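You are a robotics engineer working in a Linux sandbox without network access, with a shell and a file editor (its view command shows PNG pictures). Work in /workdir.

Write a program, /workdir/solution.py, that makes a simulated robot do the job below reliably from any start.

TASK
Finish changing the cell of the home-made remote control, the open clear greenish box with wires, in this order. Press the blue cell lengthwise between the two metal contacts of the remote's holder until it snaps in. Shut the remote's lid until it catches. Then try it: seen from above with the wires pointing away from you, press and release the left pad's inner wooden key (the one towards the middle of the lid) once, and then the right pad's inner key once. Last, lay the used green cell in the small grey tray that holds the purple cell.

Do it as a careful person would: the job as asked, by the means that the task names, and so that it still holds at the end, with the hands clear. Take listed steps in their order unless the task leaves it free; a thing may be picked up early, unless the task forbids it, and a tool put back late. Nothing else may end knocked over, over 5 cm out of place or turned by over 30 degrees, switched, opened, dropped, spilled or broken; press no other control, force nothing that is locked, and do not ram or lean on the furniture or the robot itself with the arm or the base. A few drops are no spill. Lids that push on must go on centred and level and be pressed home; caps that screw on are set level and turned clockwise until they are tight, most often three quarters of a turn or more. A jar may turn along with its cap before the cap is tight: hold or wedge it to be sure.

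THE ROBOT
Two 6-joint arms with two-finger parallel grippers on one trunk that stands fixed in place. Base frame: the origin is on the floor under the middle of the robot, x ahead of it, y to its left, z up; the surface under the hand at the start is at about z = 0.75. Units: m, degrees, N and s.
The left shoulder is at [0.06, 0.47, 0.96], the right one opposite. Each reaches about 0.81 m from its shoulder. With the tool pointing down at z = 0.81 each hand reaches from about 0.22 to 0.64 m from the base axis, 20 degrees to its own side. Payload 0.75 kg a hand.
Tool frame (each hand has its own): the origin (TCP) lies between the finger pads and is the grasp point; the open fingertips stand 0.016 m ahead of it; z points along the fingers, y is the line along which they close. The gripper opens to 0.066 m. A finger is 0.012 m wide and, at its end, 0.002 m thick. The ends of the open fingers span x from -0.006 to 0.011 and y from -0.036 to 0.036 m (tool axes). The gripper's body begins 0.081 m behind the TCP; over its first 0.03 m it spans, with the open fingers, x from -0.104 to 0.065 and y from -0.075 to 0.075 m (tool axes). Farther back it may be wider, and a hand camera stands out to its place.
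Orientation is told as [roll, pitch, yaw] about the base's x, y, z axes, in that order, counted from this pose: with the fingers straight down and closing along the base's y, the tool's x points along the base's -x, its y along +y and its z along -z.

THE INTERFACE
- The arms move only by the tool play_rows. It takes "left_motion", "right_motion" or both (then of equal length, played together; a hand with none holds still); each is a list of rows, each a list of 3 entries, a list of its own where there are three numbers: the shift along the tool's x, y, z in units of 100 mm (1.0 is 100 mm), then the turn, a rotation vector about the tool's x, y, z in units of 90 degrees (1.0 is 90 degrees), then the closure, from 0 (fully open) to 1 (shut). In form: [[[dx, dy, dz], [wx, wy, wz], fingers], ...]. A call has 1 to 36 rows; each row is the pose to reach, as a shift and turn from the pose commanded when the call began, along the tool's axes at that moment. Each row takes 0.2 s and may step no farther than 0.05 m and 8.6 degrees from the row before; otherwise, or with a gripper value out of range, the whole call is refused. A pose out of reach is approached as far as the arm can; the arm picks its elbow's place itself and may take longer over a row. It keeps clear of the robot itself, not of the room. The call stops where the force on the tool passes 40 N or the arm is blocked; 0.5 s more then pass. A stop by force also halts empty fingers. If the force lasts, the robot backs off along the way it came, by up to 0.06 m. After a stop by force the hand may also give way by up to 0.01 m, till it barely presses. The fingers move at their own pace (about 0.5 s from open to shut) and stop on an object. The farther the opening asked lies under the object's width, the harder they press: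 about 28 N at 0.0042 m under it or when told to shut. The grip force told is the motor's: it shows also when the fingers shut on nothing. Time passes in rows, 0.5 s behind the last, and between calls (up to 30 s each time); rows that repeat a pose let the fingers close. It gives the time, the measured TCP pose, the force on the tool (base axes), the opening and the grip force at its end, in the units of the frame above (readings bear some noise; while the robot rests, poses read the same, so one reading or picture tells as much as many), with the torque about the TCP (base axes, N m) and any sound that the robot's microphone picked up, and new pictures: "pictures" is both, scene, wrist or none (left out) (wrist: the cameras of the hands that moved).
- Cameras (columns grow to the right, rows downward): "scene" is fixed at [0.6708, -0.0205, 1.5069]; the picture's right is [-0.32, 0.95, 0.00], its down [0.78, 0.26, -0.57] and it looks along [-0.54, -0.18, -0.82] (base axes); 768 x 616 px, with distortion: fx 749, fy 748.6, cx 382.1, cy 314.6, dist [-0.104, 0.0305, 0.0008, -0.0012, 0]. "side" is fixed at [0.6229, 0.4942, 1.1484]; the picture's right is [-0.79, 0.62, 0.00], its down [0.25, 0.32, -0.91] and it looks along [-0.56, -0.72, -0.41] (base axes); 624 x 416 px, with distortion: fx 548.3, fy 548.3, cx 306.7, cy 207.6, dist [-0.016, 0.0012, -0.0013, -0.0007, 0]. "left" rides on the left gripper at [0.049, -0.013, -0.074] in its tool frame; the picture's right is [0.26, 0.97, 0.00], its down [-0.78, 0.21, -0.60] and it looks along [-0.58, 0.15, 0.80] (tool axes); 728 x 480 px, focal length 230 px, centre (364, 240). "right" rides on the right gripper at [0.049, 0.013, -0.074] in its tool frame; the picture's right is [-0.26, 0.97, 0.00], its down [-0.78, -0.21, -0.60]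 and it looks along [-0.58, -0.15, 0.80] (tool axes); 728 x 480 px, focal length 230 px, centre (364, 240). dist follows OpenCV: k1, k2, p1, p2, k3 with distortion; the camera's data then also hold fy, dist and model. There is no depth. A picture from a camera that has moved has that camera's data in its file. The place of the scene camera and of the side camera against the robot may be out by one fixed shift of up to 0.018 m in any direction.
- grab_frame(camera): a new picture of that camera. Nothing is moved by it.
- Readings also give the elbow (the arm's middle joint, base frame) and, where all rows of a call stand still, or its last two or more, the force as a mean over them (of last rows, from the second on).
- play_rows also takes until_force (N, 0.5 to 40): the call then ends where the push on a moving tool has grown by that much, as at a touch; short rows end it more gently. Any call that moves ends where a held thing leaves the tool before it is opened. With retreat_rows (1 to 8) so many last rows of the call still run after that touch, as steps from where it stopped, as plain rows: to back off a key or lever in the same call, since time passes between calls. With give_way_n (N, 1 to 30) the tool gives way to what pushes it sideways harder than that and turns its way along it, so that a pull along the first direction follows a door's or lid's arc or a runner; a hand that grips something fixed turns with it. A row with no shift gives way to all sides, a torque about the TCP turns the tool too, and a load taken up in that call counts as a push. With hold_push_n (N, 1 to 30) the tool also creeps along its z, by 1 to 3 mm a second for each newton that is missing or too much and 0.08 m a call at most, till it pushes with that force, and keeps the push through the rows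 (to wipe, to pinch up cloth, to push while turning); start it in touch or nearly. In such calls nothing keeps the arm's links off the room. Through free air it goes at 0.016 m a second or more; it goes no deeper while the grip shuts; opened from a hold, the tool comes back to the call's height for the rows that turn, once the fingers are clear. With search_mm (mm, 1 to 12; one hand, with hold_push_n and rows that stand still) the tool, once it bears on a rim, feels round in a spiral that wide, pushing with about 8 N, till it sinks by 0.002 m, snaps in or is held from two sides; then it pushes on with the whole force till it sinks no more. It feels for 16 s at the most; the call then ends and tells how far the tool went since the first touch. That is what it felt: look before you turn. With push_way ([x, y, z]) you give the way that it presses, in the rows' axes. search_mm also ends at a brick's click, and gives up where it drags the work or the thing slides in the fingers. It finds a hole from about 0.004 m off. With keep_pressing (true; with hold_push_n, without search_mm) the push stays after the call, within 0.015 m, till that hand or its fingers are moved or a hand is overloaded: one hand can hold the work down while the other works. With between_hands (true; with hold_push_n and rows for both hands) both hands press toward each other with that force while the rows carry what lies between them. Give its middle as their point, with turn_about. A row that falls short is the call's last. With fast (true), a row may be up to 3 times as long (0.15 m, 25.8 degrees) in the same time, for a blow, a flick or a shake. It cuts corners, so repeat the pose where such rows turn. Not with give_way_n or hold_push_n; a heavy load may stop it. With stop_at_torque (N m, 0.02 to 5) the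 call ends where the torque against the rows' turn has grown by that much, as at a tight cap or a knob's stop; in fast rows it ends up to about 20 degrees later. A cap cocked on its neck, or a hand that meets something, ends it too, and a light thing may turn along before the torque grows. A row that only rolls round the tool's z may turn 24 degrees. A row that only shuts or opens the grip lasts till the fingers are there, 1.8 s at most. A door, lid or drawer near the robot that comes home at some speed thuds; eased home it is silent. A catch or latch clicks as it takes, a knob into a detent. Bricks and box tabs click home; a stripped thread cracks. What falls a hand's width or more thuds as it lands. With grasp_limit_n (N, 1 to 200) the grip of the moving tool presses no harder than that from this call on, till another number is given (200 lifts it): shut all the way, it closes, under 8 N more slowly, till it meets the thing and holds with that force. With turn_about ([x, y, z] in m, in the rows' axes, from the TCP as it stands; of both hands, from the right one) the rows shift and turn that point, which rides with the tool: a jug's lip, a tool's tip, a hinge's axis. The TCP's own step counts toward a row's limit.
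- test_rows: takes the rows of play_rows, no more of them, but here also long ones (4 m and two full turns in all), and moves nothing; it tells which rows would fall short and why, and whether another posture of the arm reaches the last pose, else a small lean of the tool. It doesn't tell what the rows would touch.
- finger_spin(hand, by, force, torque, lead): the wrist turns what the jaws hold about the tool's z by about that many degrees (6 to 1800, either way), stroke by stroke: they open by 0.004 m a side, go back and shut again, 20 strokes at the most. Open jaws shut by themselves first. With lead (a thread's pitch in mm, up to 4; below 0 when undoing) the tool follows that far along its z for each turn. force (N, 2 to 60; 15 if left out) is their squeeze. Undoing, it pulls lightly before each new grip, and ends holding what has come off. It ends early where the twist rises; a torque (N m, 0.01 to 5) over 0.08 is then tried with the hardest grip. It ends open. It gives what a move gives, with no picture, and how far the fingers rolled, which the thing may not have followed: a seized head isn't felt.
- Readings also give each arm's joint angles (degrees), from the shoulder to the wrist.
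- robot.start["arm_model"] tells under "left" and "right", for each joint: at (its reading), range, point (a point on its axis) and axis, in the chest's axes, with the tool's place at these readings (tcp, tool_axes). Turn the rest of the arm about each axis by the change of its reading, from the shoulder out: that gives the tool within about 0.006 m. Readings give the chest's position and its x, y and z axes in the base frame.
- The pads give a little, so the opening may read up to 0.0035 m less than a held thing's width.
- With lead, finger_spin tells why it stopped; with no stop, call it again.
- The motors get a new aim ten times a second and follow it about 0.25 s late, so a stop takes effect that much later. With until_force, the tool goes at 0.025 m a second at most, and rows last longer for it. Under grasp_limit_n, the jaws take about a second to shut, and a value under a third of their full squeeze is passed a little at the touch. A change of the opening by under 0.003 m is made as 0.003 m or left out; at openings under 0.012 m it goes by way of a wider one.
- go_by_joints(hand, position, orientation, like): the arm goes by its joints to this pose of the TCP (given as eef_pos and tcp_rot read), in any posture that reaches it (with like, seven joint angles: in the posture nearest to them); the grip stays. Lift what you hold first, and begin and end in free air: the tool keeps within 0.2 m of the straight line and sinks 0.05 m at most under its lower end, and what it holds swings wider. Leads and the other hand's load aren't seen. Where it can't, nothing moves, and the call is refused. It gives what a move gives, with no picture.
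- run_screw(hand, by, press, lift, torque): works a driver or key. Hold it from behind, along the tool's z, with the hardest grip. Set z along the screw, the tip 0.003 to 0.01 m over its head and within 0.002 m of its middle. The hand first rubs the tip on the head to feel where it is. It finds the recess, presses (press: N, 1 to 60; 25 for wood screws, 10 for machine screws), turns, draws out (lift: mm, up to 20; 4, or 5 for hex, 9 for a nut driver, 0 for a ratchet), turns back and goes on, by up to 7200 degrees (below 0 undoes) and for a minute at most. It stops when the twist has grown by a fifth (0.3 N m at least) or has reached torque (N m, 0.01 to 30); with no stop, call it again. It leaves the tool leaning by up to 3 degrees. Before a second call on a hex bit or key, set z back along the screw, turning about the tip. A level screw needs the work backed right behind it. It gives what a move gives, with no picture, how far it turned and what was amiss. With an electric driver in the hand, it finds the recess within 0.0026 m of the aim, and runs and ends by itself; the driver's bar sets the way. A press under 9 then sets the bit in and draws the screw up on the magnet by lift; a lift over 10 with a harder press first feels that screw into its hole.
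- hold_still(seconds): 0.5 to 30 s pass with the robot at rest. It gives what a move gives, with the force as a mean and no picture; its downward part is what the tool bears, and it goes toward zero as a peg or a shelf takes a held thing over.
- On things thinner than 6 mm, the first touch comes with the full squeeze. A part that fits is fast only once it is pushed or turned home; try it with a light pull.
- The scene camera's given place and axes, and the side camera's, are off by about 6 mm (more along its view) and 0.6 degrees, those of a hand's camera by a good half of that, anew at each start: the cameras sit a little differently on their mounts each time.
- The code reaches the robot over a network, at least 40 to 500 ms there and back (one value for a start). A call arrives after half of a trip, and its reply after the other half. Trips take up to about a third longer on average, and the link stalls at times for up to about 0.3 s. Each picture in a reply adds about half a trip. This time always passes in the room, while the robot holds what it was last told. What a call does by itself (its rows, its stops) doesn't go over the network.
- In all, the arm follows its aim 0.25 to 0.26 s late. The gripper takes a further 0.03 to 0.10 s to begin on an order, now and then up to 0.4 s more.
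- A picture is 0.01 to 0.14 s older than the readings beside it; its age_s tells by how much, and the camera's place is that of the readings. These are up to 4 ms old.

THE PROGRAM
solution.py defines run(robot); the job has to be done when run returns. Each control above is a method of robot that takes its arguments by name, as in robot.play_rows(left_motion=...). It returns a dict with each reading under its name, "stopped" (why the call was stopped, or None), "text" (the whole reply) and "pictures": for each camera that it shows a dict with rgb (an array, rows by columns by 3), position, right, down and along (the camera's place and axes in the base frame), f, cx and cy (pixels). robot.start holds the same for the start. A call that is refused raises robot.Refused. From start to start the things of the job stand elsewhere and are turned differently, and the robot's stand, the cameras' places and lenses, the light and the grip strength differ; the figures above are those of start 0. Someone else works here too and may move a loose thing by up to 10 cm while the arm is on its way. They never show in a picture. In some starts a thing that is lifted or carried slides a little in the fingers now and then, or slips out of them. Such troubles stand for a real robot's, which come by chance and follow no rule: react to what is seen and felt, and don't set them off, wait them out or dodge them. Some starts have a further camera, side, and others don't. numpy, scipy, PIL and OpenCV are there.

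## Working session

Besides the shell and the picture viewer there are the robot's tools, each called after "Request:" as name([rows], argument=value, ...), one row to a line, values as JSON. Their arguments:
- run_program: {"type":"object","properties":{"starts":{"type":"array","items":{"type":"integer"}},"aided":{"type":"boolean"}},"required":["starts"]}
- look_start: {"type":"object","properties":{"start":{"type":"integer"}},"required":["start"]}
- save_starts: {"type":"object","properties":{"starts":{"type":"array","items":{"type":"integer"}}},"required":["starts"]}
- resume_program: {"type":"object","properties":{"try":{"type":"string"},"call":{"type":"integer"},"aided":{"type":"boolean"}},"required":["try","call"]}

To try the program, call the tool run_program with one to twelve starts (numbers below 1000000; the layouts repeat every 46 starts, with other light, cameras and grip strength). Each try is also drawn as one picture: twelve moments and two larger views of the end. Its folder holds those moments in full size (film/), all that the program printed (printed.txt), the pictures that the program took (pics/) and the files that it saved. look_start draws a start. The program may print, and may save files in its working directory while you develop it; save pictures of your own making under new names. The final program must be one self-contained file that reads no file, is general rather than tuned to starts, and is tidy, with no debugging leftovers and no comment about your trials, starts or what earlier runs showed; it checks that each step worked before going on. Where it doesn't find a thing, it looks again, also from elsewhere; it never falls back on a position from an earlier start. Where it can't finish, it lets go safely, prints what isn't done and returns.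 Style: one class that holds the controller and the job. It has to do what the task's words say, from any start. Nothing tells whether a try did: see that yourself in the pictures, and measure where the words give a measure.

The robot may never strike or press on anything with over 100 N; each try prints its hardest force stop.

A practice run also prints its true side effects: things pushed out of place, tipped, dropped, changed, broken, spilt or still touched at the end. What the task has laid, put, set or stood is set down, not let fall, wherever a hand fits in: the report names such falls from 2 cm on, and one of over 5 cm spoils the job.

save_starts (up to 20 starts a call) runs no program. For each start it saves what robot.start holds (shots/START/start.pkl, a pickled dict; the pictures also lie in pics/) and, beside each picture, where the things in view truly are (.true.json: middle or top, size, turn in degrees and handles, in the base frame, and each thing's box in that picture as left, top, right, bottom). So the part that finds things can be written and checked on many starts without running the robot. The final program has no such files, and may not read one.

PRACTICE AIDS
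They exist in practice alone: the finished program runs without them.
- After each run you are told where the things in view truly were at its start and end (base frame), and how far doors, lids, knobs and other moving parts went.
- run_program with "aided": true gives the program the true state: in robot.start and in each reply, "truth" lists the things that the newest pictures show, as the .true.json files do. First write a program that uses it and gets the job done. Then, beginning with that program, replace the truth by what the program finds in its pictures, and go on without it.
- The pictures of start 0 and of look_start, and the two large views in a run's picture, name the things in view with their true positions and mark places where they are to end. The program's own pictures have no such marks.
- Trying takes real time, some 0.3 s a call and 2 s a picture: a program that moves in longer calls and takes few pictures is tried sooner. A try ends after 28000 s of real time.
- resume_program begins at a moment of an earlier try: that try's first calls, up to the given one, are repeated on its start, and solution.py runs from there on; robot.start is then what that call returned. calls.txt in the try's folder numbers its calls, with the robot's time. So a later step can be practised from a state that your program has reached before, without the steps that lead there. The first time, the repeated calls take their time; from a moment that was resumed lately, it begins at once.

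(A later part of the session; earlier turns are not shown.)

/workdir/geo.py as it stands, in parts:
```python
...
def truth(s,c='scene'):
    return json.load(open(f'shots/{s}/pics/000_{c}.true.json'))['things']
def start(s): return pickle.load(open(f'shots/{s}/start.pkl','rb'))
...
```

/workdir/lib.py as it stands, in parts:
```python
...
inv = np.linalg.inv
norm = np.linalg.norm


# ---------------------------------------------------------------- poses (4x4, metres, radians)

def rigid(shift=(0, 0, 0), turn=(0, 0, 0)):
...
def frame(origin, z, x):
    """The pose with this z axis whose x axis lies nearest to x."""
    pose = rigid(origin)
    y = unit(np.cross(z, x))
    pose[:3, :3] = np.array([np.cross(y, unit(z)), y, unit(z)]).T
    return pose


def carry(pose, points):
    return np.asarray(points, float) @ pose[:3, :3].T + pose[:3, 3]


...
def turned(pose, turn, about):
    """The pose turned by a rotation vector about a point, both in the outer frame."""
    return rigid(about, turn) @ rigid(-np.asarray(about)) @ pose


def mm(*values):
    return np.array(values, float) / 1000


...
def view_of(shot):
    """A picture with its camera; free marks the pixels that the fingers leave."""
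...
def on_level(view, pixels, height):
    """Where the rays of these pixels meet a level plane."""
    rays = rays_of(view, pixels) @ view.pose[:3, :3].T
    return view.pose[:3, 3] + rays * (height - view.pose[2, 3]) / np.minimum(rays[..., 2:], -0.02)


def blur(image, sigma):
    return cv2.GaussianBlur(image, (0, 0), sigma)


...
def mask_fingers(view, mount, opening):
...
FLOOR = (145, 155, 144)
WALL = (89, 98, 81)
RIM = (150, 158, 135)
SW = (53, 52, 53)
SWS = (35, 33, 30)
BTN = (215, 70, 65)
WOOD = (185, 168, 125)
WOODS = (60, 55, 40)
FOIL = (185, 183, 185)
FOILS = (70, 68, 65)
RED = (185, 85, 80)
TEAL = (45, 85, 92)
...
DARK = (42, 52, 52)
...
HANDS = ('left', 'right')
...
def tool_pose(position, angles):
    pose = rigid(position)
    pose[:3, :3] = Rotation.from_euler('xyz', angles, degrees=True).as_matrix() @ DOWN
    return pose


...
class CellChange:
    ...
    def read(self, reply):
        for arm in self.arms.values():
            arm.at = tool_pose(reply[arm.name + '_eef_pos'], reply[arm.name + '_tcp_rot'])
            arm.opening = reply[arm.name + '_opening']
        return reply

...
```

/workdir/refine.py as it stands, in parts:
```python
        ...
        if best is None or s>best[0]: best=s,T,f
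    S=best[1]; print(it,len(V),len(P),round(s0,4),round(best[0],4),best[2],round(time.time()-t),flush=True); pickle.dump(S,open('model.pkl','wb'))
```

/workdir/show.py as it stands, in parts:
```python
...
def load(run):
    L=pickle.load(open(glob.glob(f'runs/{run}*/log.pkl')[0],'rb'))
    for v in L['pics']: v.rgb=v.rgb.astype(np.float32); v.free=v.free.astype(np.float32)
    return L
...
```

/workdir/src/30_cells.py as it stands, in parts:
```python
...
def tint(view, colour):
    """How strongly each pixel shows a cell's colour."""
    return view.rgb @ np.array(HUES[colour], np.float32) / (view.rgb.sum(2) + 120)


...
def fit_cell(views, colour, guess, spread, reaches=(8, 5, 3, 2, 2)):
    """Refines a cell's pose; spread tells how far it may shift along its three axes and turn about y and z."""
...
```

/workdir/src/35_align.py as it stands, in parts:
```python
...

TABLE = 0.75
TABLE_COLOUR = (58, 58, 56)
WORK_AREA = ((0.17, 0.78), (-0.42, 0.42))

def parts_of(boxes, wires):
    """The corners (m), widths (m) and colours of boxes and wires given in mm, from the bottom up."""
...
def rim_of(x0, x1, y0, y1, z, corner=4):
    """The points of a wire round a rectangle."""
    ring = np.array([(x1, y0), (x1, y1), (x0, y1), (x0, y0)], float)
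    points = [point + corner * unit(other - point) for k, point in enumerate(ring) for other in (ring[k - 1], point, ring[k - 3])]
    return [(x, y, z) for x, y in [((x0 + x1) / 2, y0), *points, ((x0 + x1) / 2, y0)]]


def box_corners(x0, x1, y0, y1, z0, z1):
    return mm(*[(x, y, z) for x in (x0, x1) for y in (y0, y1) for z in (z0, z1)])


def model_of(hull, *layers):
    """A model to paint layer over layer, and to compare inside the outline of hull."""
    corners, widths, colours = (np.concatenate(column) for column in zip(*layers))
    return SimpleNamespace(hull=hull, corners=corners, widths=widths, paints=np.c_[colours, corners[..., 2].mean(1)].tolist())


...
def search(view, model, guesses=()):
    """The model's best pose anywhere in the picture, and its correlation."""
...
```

```bash
cd /workdir; cat refine.log
cat > mkmodels.py <<'E'
import pickle,numpy as np,os,textwrap
COL,BOX,WIRE,RIMS=pickle.load(open('model.pkl','rb'))
names=dict(FLOOR='FLOOR',WALL='WALL',RIM='RIM',BAND='RIM_SHADE',SW='SWITCH',SWS='SWITCH_SIDE',BTN='PLUNGER',WOOD='WOOD',WOODS='WOOD_SIDE',FOIL='FOIL',FOILS='FOIL_SIDE',RED='RED',TEAL='TEAL',PURPLE='VIOLET',DARK='DARK',HINGE='KNUCKLE')
def n(x): return ('%.1f'%x).replace('-0.0','0.0').rstrip('0').rstrip('.')
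def col(c): return '('+', '.join(str(int(np.clip(round(v),0,255))) for v in c)+')'
def pack(items,indent='    ',width=128):
    out,line=[],indent
    for it in items:
        if len(line)+len(it)+1>width and line.strip(): out.append(line.rstrip()); line=indent
        if len(it)+len(indent)>width:
            w=textwrap.wrap(it+',',width,initial_indent=indent,subsequent_indent=indent+' '); out+=w; continue
        line+=it+', '
    if line.strip(): out.append(line.rstrip())
    return '\n'.join(out)
def boxes(B,nm): return pack(['('+', '.join([n(v) for v in b[:6]]+[nm.get(b[6],'None'),nm.get(b[7],'None')])+')' for b in B])
def wires(W,nm): return pack([f"({n(w[0])}, {nm[w[1]]}, ["+', '.join('('+', '.join(n(v) for v in w[2][i:i+3])+')' for i in range(0,len(w[2]),3))+'])' for w in W])
s="""# ---------------------------------------------------------------- the remote and the tray (mm)
# The remote's x axis points to the right and its y axis towards the wires; z counts from its underside.
# A box is (x0, x1, y0, y1, z0, z1, top colour, side colour), a wire is (width, colour, points).

"""
ks=list(COL)
for i in range(0,len(ks),4): s+=', '.join(names[k] for k in ks[i:i+4])+' = '+', '.join(col(COL[k]) for k in ks[i:i+4])+'\n'
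s+="\nBOX_PARTS = parts_of([\n"+boxes(BOX,names)+"\n], [\n"+wires(WIRE,names)+"\n"
for w,i,z in RIMS: s+=f"    ({n(w)}, RIM, rim_of({n(-49.8+i)}, {n(48.3-i)}, {n(-37.3+i)}, {n(33-i)}, {n(z)})),\n"
s+="])\n"
open('src/37_models.py','w').write(s)
E
cat > src/38_models.py <<'E'
KEY, LID_EDGE, BLUE = (185, 168, 125), (150, 160, 130), (35, 85, 170)
LID_PARTS = parts_of([
    (-23.4, -13.4, -3.3, 12.7, 25, 26.5, KEY, None), (17.1, 27.1, -1.3, 14.7, 25, 26.5, KEY, None),
    (-39.9, -23.9, 14.4, 24.4, 25, 26.5, KEY, None), (26.8, 42.8, 15.5, 25.5, 25, 26.5, KEY, None),
    (-40.3, -24.3, -12.1, -2.1, 25, 26.5, KEY, None), (26, 42, -12.1, -2.1, 25, 26.5, KEY, None),
    (-51.3, -41.3, -1.3, 14.7, 25, 26.5, KEY, None), (41.7, 51.7, -2.2, 13.8, 25, 26.5, KEY, None),
], [
    (0.9, LID_EDGE, rim_of(-50, 48.5, -37, 33.5, 20)), (0.7, LID_EDGE, rim_of(-47, 45.5, -34, 30.5, 21)),
    (0.7, LID_EDGE, [(-15, -34, 21), (-15, 30.5, 21)]), (0.7, LID_EDGE, [(-13, -34, 21), (-13, 30.5, 21)]),
    (0.7, LID_EDGE, [(13, -34, 21), (13, 30.5, 21)]), (0.7, LID_EDGE, [(15, -34, 21), (15, 30.5, 21)]),
])
CELL_PARTS = parts_of([], [(12.5, BLUE, [(-22, -22.2, 9), (22.4, -22.2, 9)])])

TRAY_RIM, TRAY_WALL, TRAY_FLOOR, PURPLE = (135, 138, 145), (75, 80, 86), (125, 127, 133), (105, 60, 150)
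TRAY = model_of(box_corners(-44, 44, -39, 39, 0, 14), parts_of([
    (-40.5, 40.5, -35.5, 35.5, 0, 1, TRAY_WALL, None), (-37, 37, -32, 32, 0, 3, TRAY_FLOOR, None),
    (-42, -39.5, -36, 36, 3, 14, TRAY_RIM, TRAY_WALL), (39.5, 42, -36, 36, 3, 14, TRAY_RIM, TRAY_WALL),
    (-41, 41, -37, -34.5, 3, 14, TRAY_RIM, TRAY_WALL), (-41, 41, 34.5, 37, 3, 14, TRAY_RIM, TRAY_WALL),
    (-39, 39, -12.7, -10.3, 3.1, 9, TRAY_RIM, TRAY_WALL), (-39, 39, 10.3, 12.7, 3.1, 9, TRAY_RIM, TRAY_WALL),
], [(12.5, PURPLE, [(-22.5, 24, 11), (22.5, 24, 11)])]))

HINGE = mm(0, -37.7, 14)
SEAT = mm(0.2, -22.2, 9)
INNER_KEYS = {'left': mm(-17.4, 5.3, 26.5), 'right': mm(21.1, 6.7, 26.5)}
LID_OPEN = np.radians(122)


def lid_pose(angle):
    """Takes points of the shut lid to where they are when it is open by angle."""
    return turned(np.eye(4), (angle, 0, 0), HINGE)


def remote_model(lid, loaded):
    """The remote with its lid open by the angle lid, with or without the cell in its holder."""
    corners, widths, colours = LID_PARTS
    hull = box_corners(-51, 49.5, -40, 35, 0, 14)
    if lid < 0.5:
        hull = np.vstack([hull, carry(lid_pose(lid), box_corners(-53, 53, -6, 28, 26, 27))])
    return model_of(hull, BOX_PARTS, *[CELL_PARTS] * loaded, (carry(lid_pose(lid), corners), widths, colours))


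E
cat >> src/30_cells.py <<'E'
def level_cell(middle, axis):
    """A cell's pose with its x axis along axis and its z axis as near to upright as that allows."""
    return frame(middle, np.cross(axis, np.cross([0, 0, 1], axis)), axis)


def cells_in(view, colour):
    """Poses of the cells of this colour in the picture, the clearest first."""
    patches = cv2.morphologyEx((blur(tint(view, colour), 1.0) > 0.07) * view.free, cv2.MORPH_CLOSE, np.ones((5, 5)))
    count, labels, stats, _ = cv2.connectedComponentsWithStats(patches.astype(np.uint8))
    found = []
    for label in np.nonzero(stats[1:count, cv2.CC_STAT_AREA] > 40)[0] + 1:
        points = on_level(view, np.argwhere(labels == label)[:, ::-1], TABLE + 0.007)
        middle = points.mean(0)
        _, widths, axes = np.linalg.svd((points - middle) / np.sqrt(len(points) / 12), full_matrices=False)
        if not (0.02 < widths[0] < 0.09 and all(low < at < high for at, (low, high) in zip(middle, WORK_AREA))):
            continue
        reach = max(4, round(0.006 * view.focal[0] / norm(middle - view.pose[:3, 3])))
        pose, share, visible = fit_cell([view], colour, level_cell(middle, axes[0]), (0.008, 0.008, 0.008, 0.08, 0.2),
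                                        (reach, reach, 3, 2, 2))
        if share > 0.6 and visible > 0.4:
            found.append((share * np.sqrt(visible), pose))
    return [pose for _, pose in sorted(found, key=lambda one: -one[0])]


E
python - <<'E'
s=open('src/35_align.py').read()
s=s.replace("TABLE = 0.75\nTABLE_COLOUR = (58, 58, 56)\nWORK_AREA = ((0.17, 0.78), (-0.42, 0.42))","TABLE_COLOUR = (58, 58, 56)")
open('src/35_align.py','w').write(s)
s=open('src/10_geometry.py').read()
s=s.replace("norm = np.linalg.norm\n","norm = np.linalg.norm\n\nTABLE = 0.75\nWORK_AREA = ((0.17, 0.78), (-0.42, 0.42))\n")
open('src/10_geometry.py','w').write(s)
E
python mkmodels.py; ./build.sh; cat src/37_models.py | head -30
cat > t5.py <<'E'
from lib import *
import geo,time,sys
np.set_printoptions(precision=1,suppress=True,linewidth=200)
cv2.setNumThreads(1)
M=remote_model(LID_OPEN,False)
def alltruth(s):
    T={}
    for c in ('scene','side','left','right'):
        for t in geo.truth(s,c):
            if 'centre' not in t: continue
            n=t['name']
            if n=='lithium cell': n='blue' if t['yaw']==-90 and t['centre'][1]<-.05 else 'purple' if t['centre'][2]>.76 else 'green'
            if c=='scene' or n not in T: T[n]=t
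    return T
if __name__=='__main__':
  for s in range(int(sys.argv[1]),int(sys.argv[2])):
    st=geo.start(s); T=alltruth(s); o='%2d'%s
    for c in sys.argv[3:]:
        v=view_of(st['pictures'][c]); t0=time.time()
        if c in HANDS: mask_fingers(v,inv(v.pose)@tool_pose(st[c+'_eef_pos'],st[c+'_tcp_rot']),.066)
        vis={t['name'] for t in geo.truth(s,c)}; o+=' |'
        for n,m in (('remote control',M),('cell tray',TRAY)):
            P,sc=search(v,m)
            if P is None or n not in T: o+=' %s none %.2f'%(n[:2],sc); continue
            d=norm((P[:3,3]-T[n]['centre'])[:2])*1e3; y=(np.degrees(np.arctan2(P[1,0],P[0,0]))-T[n]['yaw']+180)%360-180
            o+=' %s%s %.2f%s'%(n[:2],'' if n in vis else '?',sc,'' if d<35 and abs(y)<10 else ' X%d/%d'%(d,y))
        for n in ('blue','green'):
            F=cells_in(v,n); o+=' '+n[0]+':'+','.join('%d'%(norm((P[:3,3]-T[n]['centre'])[:2])*1e3) if n in T else '?' for P in F)
    print(o,flush=True)
E
export OMP_NUM_THREADS=1; time (python t5.py 0 20 scene left right > v/1.txt & python t5.py 20 40 scene left right > v/2.txt; wait); cat v/1.txt v/2.txt
```

```text
0 33 466 0.6886 0.7692 0.6 105
1 33 466 0.7708 0.8123 0.6 138
2 33 466 0.8126 0.8291 0.6 135
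3 33 466 0.83 0.8394 0.6 140
4 33 466 0.8393 0.8461 0.3 135
# ---------------------------------------------------------------- the remote and the tray (mm)
# The remote's x axis points to the right and its y axis towards the wires; z counts from its underside.
# A box is (x0, x1, y0, y1, z0, z1, top colour, side colour), a wire is (width, colour, points).

FLOOR, WALL, RIM, SWITCH = (142, 153, 156), (85, 90, 73), (156, 162, 138), (49, 51, 55)
SWITCH_SIDE, PLUNGER, WOOD, WOOD_SIDE = (36, 30, 24), (220, 66, 51), (190, 173, 125), (64, 55, 32)
FOIL, FOIL_SIDE, RED, TEAL = (187, 185, 191), (70, 64, 53), (178, 87, 78), (40, 83, 107)
VIOLET, DARK, KNUCKLE, RIM_SHADE = (85, 59, 102), (51, 60, 62), (178, 183, 163), (117, 123, 93)

BOX_PARTS = parts_of([
    (-50, 48.5, -37.5, 33.5, 0, 0.5, WALL, None), (-47.7, 46.1, -35.5, 30.9, 0, 1.7, FLOOR, None),
    (-49.5, -47.9, -36.8, 32.8, 2, 14, RIM_SHADE, WALL), (46.1, 48, -36.7, 32.7, 2, 14, RIM_SHADE, WALL),
    (-49.3, 47.7, -37, -35.6, 2, 14, RIM_SHADE, WALL), (-49.3, 47.7, 31.3, 33.4, 2, 14, RIM_SHADE, WALL),
    (-41.2, -28.7, -10.5, -4.7, 2, 11.5, SWITCH, SWITCH_SIDE), (-21.5, -15.7, -3.8, 8.7, 2, 11, SWITCH, SWITCH_SIDE),
    (-47.4, -41.5, 3.1, 15.6, 2, 11.7, SWITCH, SWITCH_SIDE), (-35.9, -23.2, 15.5, 22, 2, 11.8, SWITCH, SWITCH_SIDE),
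    (25.4, 38.1, -10.1, -4.6, 2, 11.3, SWITCH, SWITCH_SIDE), (19.3, 25.4, 2.6, 15.3, 2, 11.7, SWITCH, SWITCH_SIDE),
    (40.4, 46, -2.8, 9.8, 2, 11.1, SWITCH, SWITCH_SIDE), (31.2, 44.3, 17.2, 23, 2, 10.8, SWITCH, SWITCH_SIDE),
    (-30.8, 31.4, -14.4, -12.2, 2, 10.2, WOOD, WOOD_SIDE), (-30.7, 31.1, -31.9, -29.7, 2, 10.5, WOOD, WOOD_SIDE),
    (-32.4, -31.8, -28.8, -13.5, 2, 10.4, WOOD, WOOD_SIDE), (-31.5, -25.5, -29.8, -15, 2, 12.6, FOIL, FOIL_SIDE),
    (25.7, 32.1, -29.1, -13.8, 2, 11.9, FOIL, FOIL_SIDE), (-29.4, -14.9, -38.6, -37.2, 0, 13.5, KNUCKLE, None),
    (-10, -5.9, -39.7, -37.3, 0, 13.3, KNUCKLE, None), (1, 5.2, -39.7, -37.2, 0, 13.4, KNUCKLE, None),
    (13.1, 27.2, -38.8, -37.2, 0, 13.6, KNUCKLE, None), (-40.6, -30.1, 3.8, 13.9, 0, 4, DARK, None),
    (30, 40.1, 2.1, 15, 0, 5, DARK, None), (-2.3, 7.1, 33.4, 36.2, 0, 11.9, KNUCKLE, None),
    (33, 35.7, -8.9, -5.6, 0, 13.4, PLUNGER, None), (41.9, 45.3, 4.6, 7.2, 0, 12.5, PLUNGER, None),
    (20.7, 24.2, 5.1, 7.8, 0, 12.7, PLUNGER, None), (34.1, 36.9, 18.8, 22.1, 0, 12.6, PLUNGER, None),
    (-33.9, -31.1, -9.3, -5.8, 0, 13, PLUNGER, None), (-20.3, -16.9, 3.5, 6.5, 0, 12.6, PLUNGER, None),
    (-46.8, -43.5, 5.4, 8.2, 0, 12.8, PLUNGER, None), (-33.2, -30.7, 17.9, 21.2, 0, 12.5, PLUNGER, None),
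], [
    (1.9, TEAL, [(-32.4, -25.5, 6.4), (-38.3, -29.1, 9), (-45, -26.7, 11.4), (-44.5, -19.8, 13.9), (-34.2, -14.1, 15), (-20.5,
     -10, 15.1), (-16.1, -0.1, 15), (-11.2, 5.1, 15.1), (6.1, 9, 14), (19.9, 10.3, 13.2)]),
 0 | re 0.81 ce 0.77 b:?,? g:11 | re 0.87 ce 0.75 b:? g: | re 0.25 X323/151 ce 0.33 X418/-13 b: g:
 1 | re 0.83 ce 0.73 b:0,282 g:2 | re 0.32 X215/-44 ce 0.79 b:282,21 g:17 | re 0.33 X379/-145 ce 0.45 X279/-5 b:5 g:6
 2 | re 0.75 ce 0.62 b:15,296 g:18 | re 0.70 ce 0.76 b:291,24 g:20 | re 0.18 X324/168 ce 0.53 X463/-5 b:23 g:22
 3 | re 0.70 ce 0.62 b:11,261 g:11 | re 0.80 ce 0.77 b:287,21 g:11 | re 0.15 X301/-93 ce 0.63 b:5,285 g:
 4 | re 0.71 ce 0.61 b:5,297 g:10 | re 0.86 ce 0.79 b:12 g:19 | re 0.86 ce 0.65 b:5,285 g:
 5 | re 0.82 ce 0.81 b:?,? g:5 | re 0.77 ce 0.76 b:?,? g: | re 0.87 ce 0.55 b:?,? g:
 6 | re 0.74 ce 0.67 b:9,294 g:10 | re 0.31 X217/-84 ce 0.79 b:279 g: | re 0.17 X313/-85 ce 0.68 b:19,274 g:10
 7 | re 0.82 ce 0.59 b:? g:35 | re 0.25 X235/158 ce 0.51 b:? g:20 | re 0.26 X388/66 ce 0.51 b:? g:15
 8 | re 0.81 ce 0.76 b:10,290 g:8 | re 0.87 ce 0.77 b:284 g:14 | re 0.70 ce 0.39 X442/-8 b:16 g:
 9 | re 0.76 ce none 0.62 b:? g:6 | re 0.31 X483/109 ce none 0.54 b: g: | re 0.23 X370/64 ce none 0.60 b:? g:7
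10 | re 0.75 ce 0.66 b:?,? g:13 | re 0.79 ce 0.77 b:?,? g: | re 0.84 ce 0.66 b:? g:
11 | re 0.83 ce 0.75 b:?,? g: | re 0.74 ce 0.78 b:? g: | re 0.86 ce 0.68 b:? g:10
12 | re 0.78 ce 0.74 b:287 g:8 | re 0.82 ce 0.78 b:289 g:15 | re 0.83 ce 0.44 X442/-7 b:9 g:
13 | re 0.69 ce 0.70 b:?,?,? g:11 | re 0.83 ce 0.74 b:?,? g: | re 0.85 ce 0.58 b:?,? g:
14 | re 0.70 ce 0.55 b:?,?,? g:3 | re 0.85 ce 0.79 b:? g:29 | re 0.82 ce 0.62 b:?,? g:
15 | re 0.73 ce 0.58 b:26,257 g:20 | re 0.34 X332/-111 ce 0.72 b:273,22 g:9 | re 0.75 ce 0.57 b:8 g:
16 | re 0.83 ce 0.79 b:4,175,290 g:4 | re 0.34 X246/166 ce 0.80 b:7,273 g:9 | re 0.30 X200/107 ce 0.72 b:284,20 g:0
17 | re 0.76 ce 0.62 b:24 g:14 | re 0.83 ce 0.82 b:293 g: | re 0.76 ce 0.62 b:4,280 g:
18 | re 0.75 ce none 0.78 b:275,10,266 g:13 | re 0.77 ce none 0.77 b:258,543,27 g:18 | re 0.83 ce none 0.62 b:25,314 g:
19 | re 0.65 ce 0.59 b:?,? g:17 | re 0.84 ce 0.77 b:?,? g:13 | re 0.84 ce 0.67 X38/-4 b:? g:30
20 | re 0.83 ce none 0.75 b:12,281 g:20 | re 0.31 X244/83 ce none 0.79 b:280 g: | re 0.24 X378/-22 ce none 0.59 b:2,292 g:8
21 | re 0.81 ce 0.70 b:?,? g:22 | re 0.34 X275/-85 ce 0.74 b:? g:3 | re 0.31 X401/-15 ce 0.78 X38/-4 b:?,? g:30
22 | re 0.77 ce 0.69 b:?,?,? g:7 | re 0.34 ce 0.76 b:? g: | re 0.68 ce 0.73 b:?,? g:9
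23 | re 0.55 ce none 0.64 b:239,2,265 g:4 | re 0.76 ce none 0.11 b: g: | re 0.33 X380/-15 ce none 0.70 b:15,268 g:
24 | re 0.67 ce none 0.71 b:171,22,254 g:16 | re 0.81 ce none 0.75 b:291,22 g:11 | re 0.86 ce none 0.63 b:6 g:
25 | re 0.87 ce 0.76 b:?,? g:4 | re 0.36 X253/141 ce 0.78 b:?,?,? g:37 | re 0.32 X342/-143 ce 0.77 b:?,? g:5
26 | re 0.73 ce 0.70 b:289 g:7 | re 0.82 ce 0.74 b:277 g: | re 0.82 ce 0.62 b:21,245 g:
27 | re 0.77 ce 0.44 X133/79 b:24 g:37 | re 0.36 X248/166 ce 0.76 b:284 g: | re 0.21 X402/-123 ce 0.60 b:8,303 g:
28 | re 0.79 ce none 0.69 b:7 g:8 | re 0.31 X217/-139 ce none 0.74 b:270 g: | re 0.31 X373/-74 ce none 0.48 b:11 g:
29 | re 0.74 ce 0.64 b:?,? g:12 | re 0.30 X228/-61 ce 0.73 b: g:10 | re 0.19 X302/-9 ce 0.76 b:?,? g:32
30 | re 0.76 ce 0.73 b:?,?,? g:14 | re 0.80 ce 0.66 b:?,? g:21 | re 0.77 ce 0.43 X419/-6 b:? g:
31 | re 0.63 ce 0.71 b:4,274 g:5 | re 0.42 X343/-28 ce 0.75 b:284,20 g:13 | re 0.30 X370/50 ce 0.77 b:273 g:20
32 | re 0.76 ce 0.64 b:16 g:13 | re 0.78 ce 0.77 b:13 g: | re 0.82 ce 0.60 b:3 g:
33 | re 0.77 ce 0.50 X125/113 b:?,? g:1 | re 0.26 X265/143 ce 0.76 b:?,? g: | re 0.73 X37/-3 ce 0.53 X471/-7 b:? g:17
34 | re 0.77 ce 0.77 b:?,? g:2 | re 0.30 X297/10 ce 0.73 b:?,? g:10 | re 0.80 ce 0.75 b:?,? g:25
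35 | re 0.77 ce none 0.70 b:7,284 g:13 | re 0.42 X323/-168 ce none 0.81 b:269,23 g:18 | re 0.31 X346/-2 ce none 0.74 b:283,3 g:12
36 | re 0.72 ce 0.59 b:?,? g:5 | re 0.80 ce 0.75 b:?,? g:9 | re 0.82 ce 0.37 X418/-15 b: g:
37 | re 0.69 ce 0.60 b:4,296 g:7 | re 0.86 ce 0.73 b:276,133 g:10 | re 0.81 ce 0.62 b:6,284 g:
38 | re 0.79 ce none 0.75 b:?,? g:10 | re 0.42 X450/79 ce none 0.81 b:? g:11 | re 0.83 ce none 0.35 b:? g:
39 | re 0.76 ce 0.43 b:8 g:10 | re 0.79 ce 0.71 b: g: | re 0.12 X152/-15 ce 0.46 X426/-16 b:9 g:7
real	4m40.852s
user	4m38.522s
sys	0m0.414s
```

```bash
cd /workdir; ls; tail -5 refine.log; cat build.sh
```

```text
__pycache__
arm.py
ba.pkl
ba.py
base.py
build.sh
dbg.py
e3.py
e4.py
e5.py
fing2.py
geo.py
lib.py
m0.py
mkmodels.py
model.pkl
old
pics
red.py
refine.log
refine.py
runs
sheet.py
shots
show.py
solution.py
src
start0
t1.py
t2.py
t3.py
t4.py
t5.py
v
views.pkl
views.py
vis.py
2 33 466 0.8126 0.8291 0.6 135
3 33 466 0.83 0.8394 0.6 140
4 33 466 0.8393 0.8461 0.3 135
5 33 466 0.8463 0.8531 0.6 163
6 33 466 0.8532 0.8595 1 265
#!/bin/bash
cd /workdir; cat src/*.py > lib.py; if [ -n "$1" ]; then cat lib.py "$@" > solution.py; else cp lib.py solution.py; fi; python -m py_compile solution.py
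```

```bash
cd /workdir; cat src/10_geometry.py src/20_pictures.py src/25_fingers.py src/30_cells.py
```

```text
from types import SimpleNamespace

import cv2
import numpy as np
from scipy.ndimage import map_coordinates
from scipy.spatial.transform import Rotation

inv = np.linalg.inv
norm = np.linalg.norm

TABLE = 0.75
WORK_AREA = ((0.17, 0.78), (-0.42, 0.42))


# ---------------------------------------------------------------- poses (4x4, metres, radians)

def rigid(shift=(0, 0, 0), turn=(0, 0, 0)):
    """A pose from a shift and a rotation vector."""
    pose = np.eye(4)
    pose[:3, :3] = cv2.Rodrigues(np.array(turn, float))[0]
    pose[:3, 3] = shift
    return pose


def frame(origin, z, x):
    """The pose with this z axis whose x axis lies nearest to x."""
    pose = rigid(origin)
    y = unit(np.cross(z, x))
    pose[:3, :3] = np.array([np.cross(y, unit(z)), y, unit(z)]).T
    return pose


def carry(pose, points):
    return np.asarray(points, float) @ pose[:3, :3].T + pose[:3, 3]


def rotvec(pose):
    return Rotation.from_matrix(pose[:3, :3]).as_rotvec()


def unit(vector):
    return np.asarray(vector, float) / (norm(vector, axis=-1, keepdims=True) + 1e-12)


def turned(pose, turn, about):
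    """The pose turned by a rotation vector about a point, both in the outer frame."""
    return rigid(about, turn) @ rigid(-np.asarray(about)) @ pose


def mm(*values):
    return np.array(values, float) / 1000


# ---------------------------------------------------------------- pictures

def view_of(shot):
    """A picture with its camera; free marks the pixels that the fingers leave."""
    rgb = np.asarray(shot['rgb'])[..., :3].astype(np.float32)
    return SimpleNamespace(
        rgb=rgb, free=np.ones(rgb.shape[:2], np.float32), pose=frame(shot['position'], shot['along'], shot['right']),
        focal=np.array([shot['f'], shot.get('fy') or shot['f']]), centre=np.array([shot['cx'], shot['cy']]) - 0.5,
        dist=shot.get('dist'))


def distort(view, xy):
    if view.dist is None:
        return xy
    k1, k2, p1, p2, k3 = view.dist
    x, y = xy[..., 0], xy[..., 1]
    r2 = np.minimum(x * x + y * y, 1.5)
    radial = 1 + r2 * (k1 + r2 * (k2 + r2 * k3))
    return np.stack([x * radial + 2 * p1 * x * y + p2 * (r2 + 2 * x * x),
                     y * radial + p1 * (r2 + 2 * y * y) + 2 * p2 * x * y], -1)


def project(view, points):
    """Pixels of points given in the camera's frame."""
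    return distort(view, points[..., :2] / np.maximum(points[..., 2:], 0.005)) * view.focal + view.centre


def rays_of(view, pixels):
    seen = (np.asarray(pixels, float) - view.centre) / view.focal
    xy = seen
    for _ in range(0 if view.dist is None else 5):
        xy = xy + seen - distort(view, xy)
    return np.concatenate([xy, np.ones_like(xy[..., :1])], -1)


def on_level(view, pixels, height):
    """Where the rays of these pixels meet a level plane."""
    rays = rays_of(view, pixels) @ view.pose[:3, :3].T
    return view.pose[:3, 3] + rays * (height - view.pose[2, 3]) / np.minimum(rays[..., 2:], -0.02)


def blur(image, sigma):
    return cv2.GaussianBlur(image, (0, 0), sigma)


def sample(image, pixels):
    """Values between the pixels; zero outside the picture."""
    return map_coordinates(image, [pixels[..., 1], pixels[..., 0]], order=1)


def find_edges(image, pixels, normals, reach):
    """Along each normal, the place of the steepest rise and its slope."""
    steps = np.arange(-reach - 1, reach + 1.01, 0.5)
    slope = 2 * np.gradient(sample(image, pixels[:, None] + normals[:, None] * steps[:, None]), axis=1)
    best = (slope * np.exp(-0.3 * (steps / reach) ** 2))[:, 2:-2].argmax(1) + 2
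    before, peak, after = (slope[np.arange(len(best)), best + k] for k in (-1, 0, 1))
    shift = np.clip(0.25 * (before - after) / np.minimum(before - 2 * peak + after, -1e-9), -0.5, 0.5)
    return pixels + normals * (steps[best] + shift)[:, None], peak


def fit_edges(outline, pictures, spread, least, reaches, values=None):
    """Fits the values that outline(values) turns into pixels and normals, one pair for each picture.

    The values are drawn towards zero as spread allows; an edge counts from the slope least on.
    Gives the values, the share of the visible outline that lies on an edge, and the share that is visible.
    """
    values = np.zeros(len(spread)) if values is None else values
    for reach in reaches:
        lines = outline(values)
        found = [find_edges(image, *line, reach) for (image, _), line in zip(pictures, lines)]
        edges, slope = (np.concatenate(part) for part in zip(*found))
        visible = np.concatenate([sample(free, line[0]) for (_, free), line in zip(pictures, lines)]) > 0.99
        normals = np.concatenate([line[1] for line in lines])
        trust = visible * np.clip(slope / least - 0.5, 0, 1)

        def misses(trial):
            return ((np.concatenate([line[0] for line in outline(trial)]) - edges) * normals).sum(1)

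        miss = misses(values)
        jacobian = np.array([(misses(values + 0.02 * step) - miss) / 0.02 for step in np.diag(spread)]).T
        change = np.zeros(len(spread))
        for _ in range(4):
            weight = trust / (1 + ((miss + jacobian @ change) / (0.3 * reach)) ** 2)
            weighted = jacobian.T * weight
            change = -np.linalg.solve(weighted @ jacobian + np.eye(len(spread)), weighted @ miss + values / spread)
        values = values + change * spread
    close = np.abs(miss + jacobian @ change) < 1.2
    return values, (trust * close).sum() / max(visible.sum(), 1), visible.mean()


# ---------------------------------------------------------------- fingers (tool frame in mm, y counted from the opening)

TIP = mm(5, 0, 15.3)
FINGER_HULLS = (
    [(0, 0, 15.3), (10, 0, 15.3), (10, 2, 15.3), (0, 2, 15.3), (-25, 6, -53), (22, 5, -30), (19, 20, -26), (-14, 20, -26)],
    [(x, y, z) for y in (5, 25.5) for x, z in ((22, -33), (28, -42), (31, -50), (30, -58), (26, -72), (-25, -55), (-25, -72))])
FINGER_EDGES = (((0, 0, 15.3), (-24.7, 6.8, -52.5), 1, np.linspace(0.04, 0.85, 16)),
                ((10, 0.85, 15.3), (17.5, 17.7, -22.5), -1, np.linspace(0.03, 0.42, 10)),
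                ((10, 0.2, 15.3), (0, 0, 15.3), 1, np.linspace(0.25, 0.75, 4)))


def finger_points(points, opening, side):
    return (np.array(points) / 1000 + [0, opening / 2, 0]) * [1, side, 1]


def mask_fingers(view, mount, opening):
    for side in (1, -1):
        for hull in FINGER_HULLS:
            corners = project(view, carry(mount, finger_points(hull, opening, side)))
            outline = cv2.convexHull(np.rint(corners).astype(np.int32))
            cv2.fillConvexPoly(view.free, outline, 0)
            cv2.polylines(view.free, [outline], True, 0, 5)


def fit_mount(views, openings, mount):
    """The tool's pose in its camera's frame, from the outlines of the dark fingers on a bright ground."""
    near = np.sign(inv(mount)[1, 3])
    samples = []
    for opening in openings:
        rows = [(a + share * (b - a), 0.02 * (b - a), side * outward)
                for side in (1, -1) for index, (*ends, outward, shares) in enumerate(FINGER_EDGES)
                if index < 2 or side != near or opening > 0.06
                for a, b in [finger_points(ends, opening, side)] for share in shares]
        samples.append([np.array(column) for column in zip(*rows)])

    def outline(values):
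        pose = mount @ rigid(values[:3], values[3:])
        lines = []
        for view, (points, steps, outward) in zip(views, samples):
            pixels = project(view, carry(pose, points))
            along = unit(project(view, carry(pose, points + steps)) - pixels)
            lines.append((pixels, along[:, ::-1] * [-1, 1] * outward[:, None]))
        return lines

    pictures = [(blur(view.rgb.mean(2), 0.8), view.free) for view in views]
    soft = [blur(np.log(image + 20), 2.5) for image, _ in pictures]

    def contrast(values):
        return sum((sample(image, pixels + 4 * normals) - sample(image, pixels - 4 * normals)).sum()
                   for image, (pixels, normals) in zip(soft, outline(values)))

    span = np.arange(-0.009, 0.0091, 0.002)
    coarse = max((np.array([x, y, z, 0, 0, 0]) for x in span for y in span for z in span), key=contrast)
    values, share, _ = fit_edges(outline, pictures, np.array([0.003] * 3 + [0.006] * 3), 3.0, (8, 5, 3, 3), coarse)
    return mount @ rigid(values[:3], values[3:]), share


# ---------------------------------------------------------------- cells (a cell's x axis runs along it)

CELL_LENGTH, CELL_RADIUS = 0.0476, 0.00655
HUES = {'blue': (-1, 0, 1), 'green': (-0.5, 1, -0.5), 'purple': (0.4, -1, 0.6)}


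def tint(view, colour):
    """How strongly each pixel shows a cell's colour."""
    return view.rgb @ np.array(HUES[colour], np.float32) / (view.rgb.sum(2) + 120)


def cell_outline(view, place):
    """Pixels and inward normals of the outline of a cell at place (camera frame)."""
    middle, axis = place[:3, 3], place[:3, 0]
    toward = (middle @ axis) * axis - middle
    limb = np.arccos(min(CELL_RADIUS / norm(toward), 0.99))
    toward = unit(toward)
    across = np.cross(axis, toward)
    runs = [(np.linspace(-0.46, 0.46, 14), np.full(14, side * limb)) for side in (1, -1)]
    for end in (0.5, -0.5):
        faces_us = end * (middle @ axis + end * CELL_LENGTH) < 0
        arc = np.linspace(-0.7, 0.7, 9)
        runs.append((np.full(9, end), np.pi + arc * (np.pi - limb) if faces_us else arc * limb))
    pixels, normals = [], []
    for shares, angles in runs:
        points = middle + np.outer(shares * CELL_LENGTH, axis)
        points += CELL_RADIUS * (np.outer(np.cos(angles), toward) + np.outer(np.sin(angles), across))
        pixels.append(project(view, points))
        normals.append(unit(np.gradient(pixels[-1], axis=0))[:, ::-1] * [-1, 1])
    pixels, normals = np.concatenate(pixels), np.concatenate(normals)
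    return pixels, normals * np.sign(((pixels.mean(0) - pixels) * normals).sum(1))[:, None]


def fit_cell(views, colour, guess, spread, reaches=(8, 5, 3, 2, 2)):
    """Refines a cell's pose; spread tells how far it may shift along its three axes and turn about y and z."""
    def pose(values):
        return guess @ rigid(values[:3], (0, *values[3:]))

    def outline(values):
        return [cell_outline(view, inv(view.pose) @ pose(values)) for view in views]

    pictures = [(blur(tint(view, colour), 0.7), view.free) for view in views]
    values, share, visible = fit_edges(outline, pictures, np.array(spread), 0.012, reaches)
    return pose(values), share, visible


def level_cell(middle, axis):
    """A cell's pose with its x axis along axis and its z axis as near to upright as that allows."""
    return frame(middle, np.cross(axis, np.cross([0, 0, 1], axis)), axis)


def cells_in(view, colour):
    """Poses of the cells of this colour in the picture, the clearest first."""
    patches = cv2.morphologyEx((blur(tint(view, colour), 1.0) > 0.07) * view.free, cv2.MORPH_CLOSE, np.ones((5, 5)))
    count, labels, stats, _ = cv2.connectedComponentsWithStats(patches.astype(np.uint8))
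    found = []
    for label in np.nonzero(stats[1:count, cv2.CC_STAT_AREA] > 40)[0] + 1:
        points = on_level(view, np.argwhere(labels == label)[:, ::-1], TABLE + 0.007)
        middle = points.mean(0)
        _, widths, axes = np.linalg.svd((points - middle) / np.sqrt(len(points) / 12), full_matrices=False)
        if not (0.02 < widths[0] < 0.09 and all(low < at < high for at, (low, high) in zip(middle, WORK_AREA))):
            continue
        reach = max(4, round(0.006 * view.focal[0] / norm(middle - view.pose[:3, 3])))
        pose, share, visible = fit_cell([view], colour, level_cell(middle, axes[0]), (0.008, 0.008, 0.008, 0.08, 0.2),
                                        (reach, reach, 3, 2, 2))
        if share > 0.6 and visible > 0.4:
            found.append((share * np.sqrt(visible), pose))
    return [pose for _, pose in sorted(found, key=lambda one: -one[0])]
```

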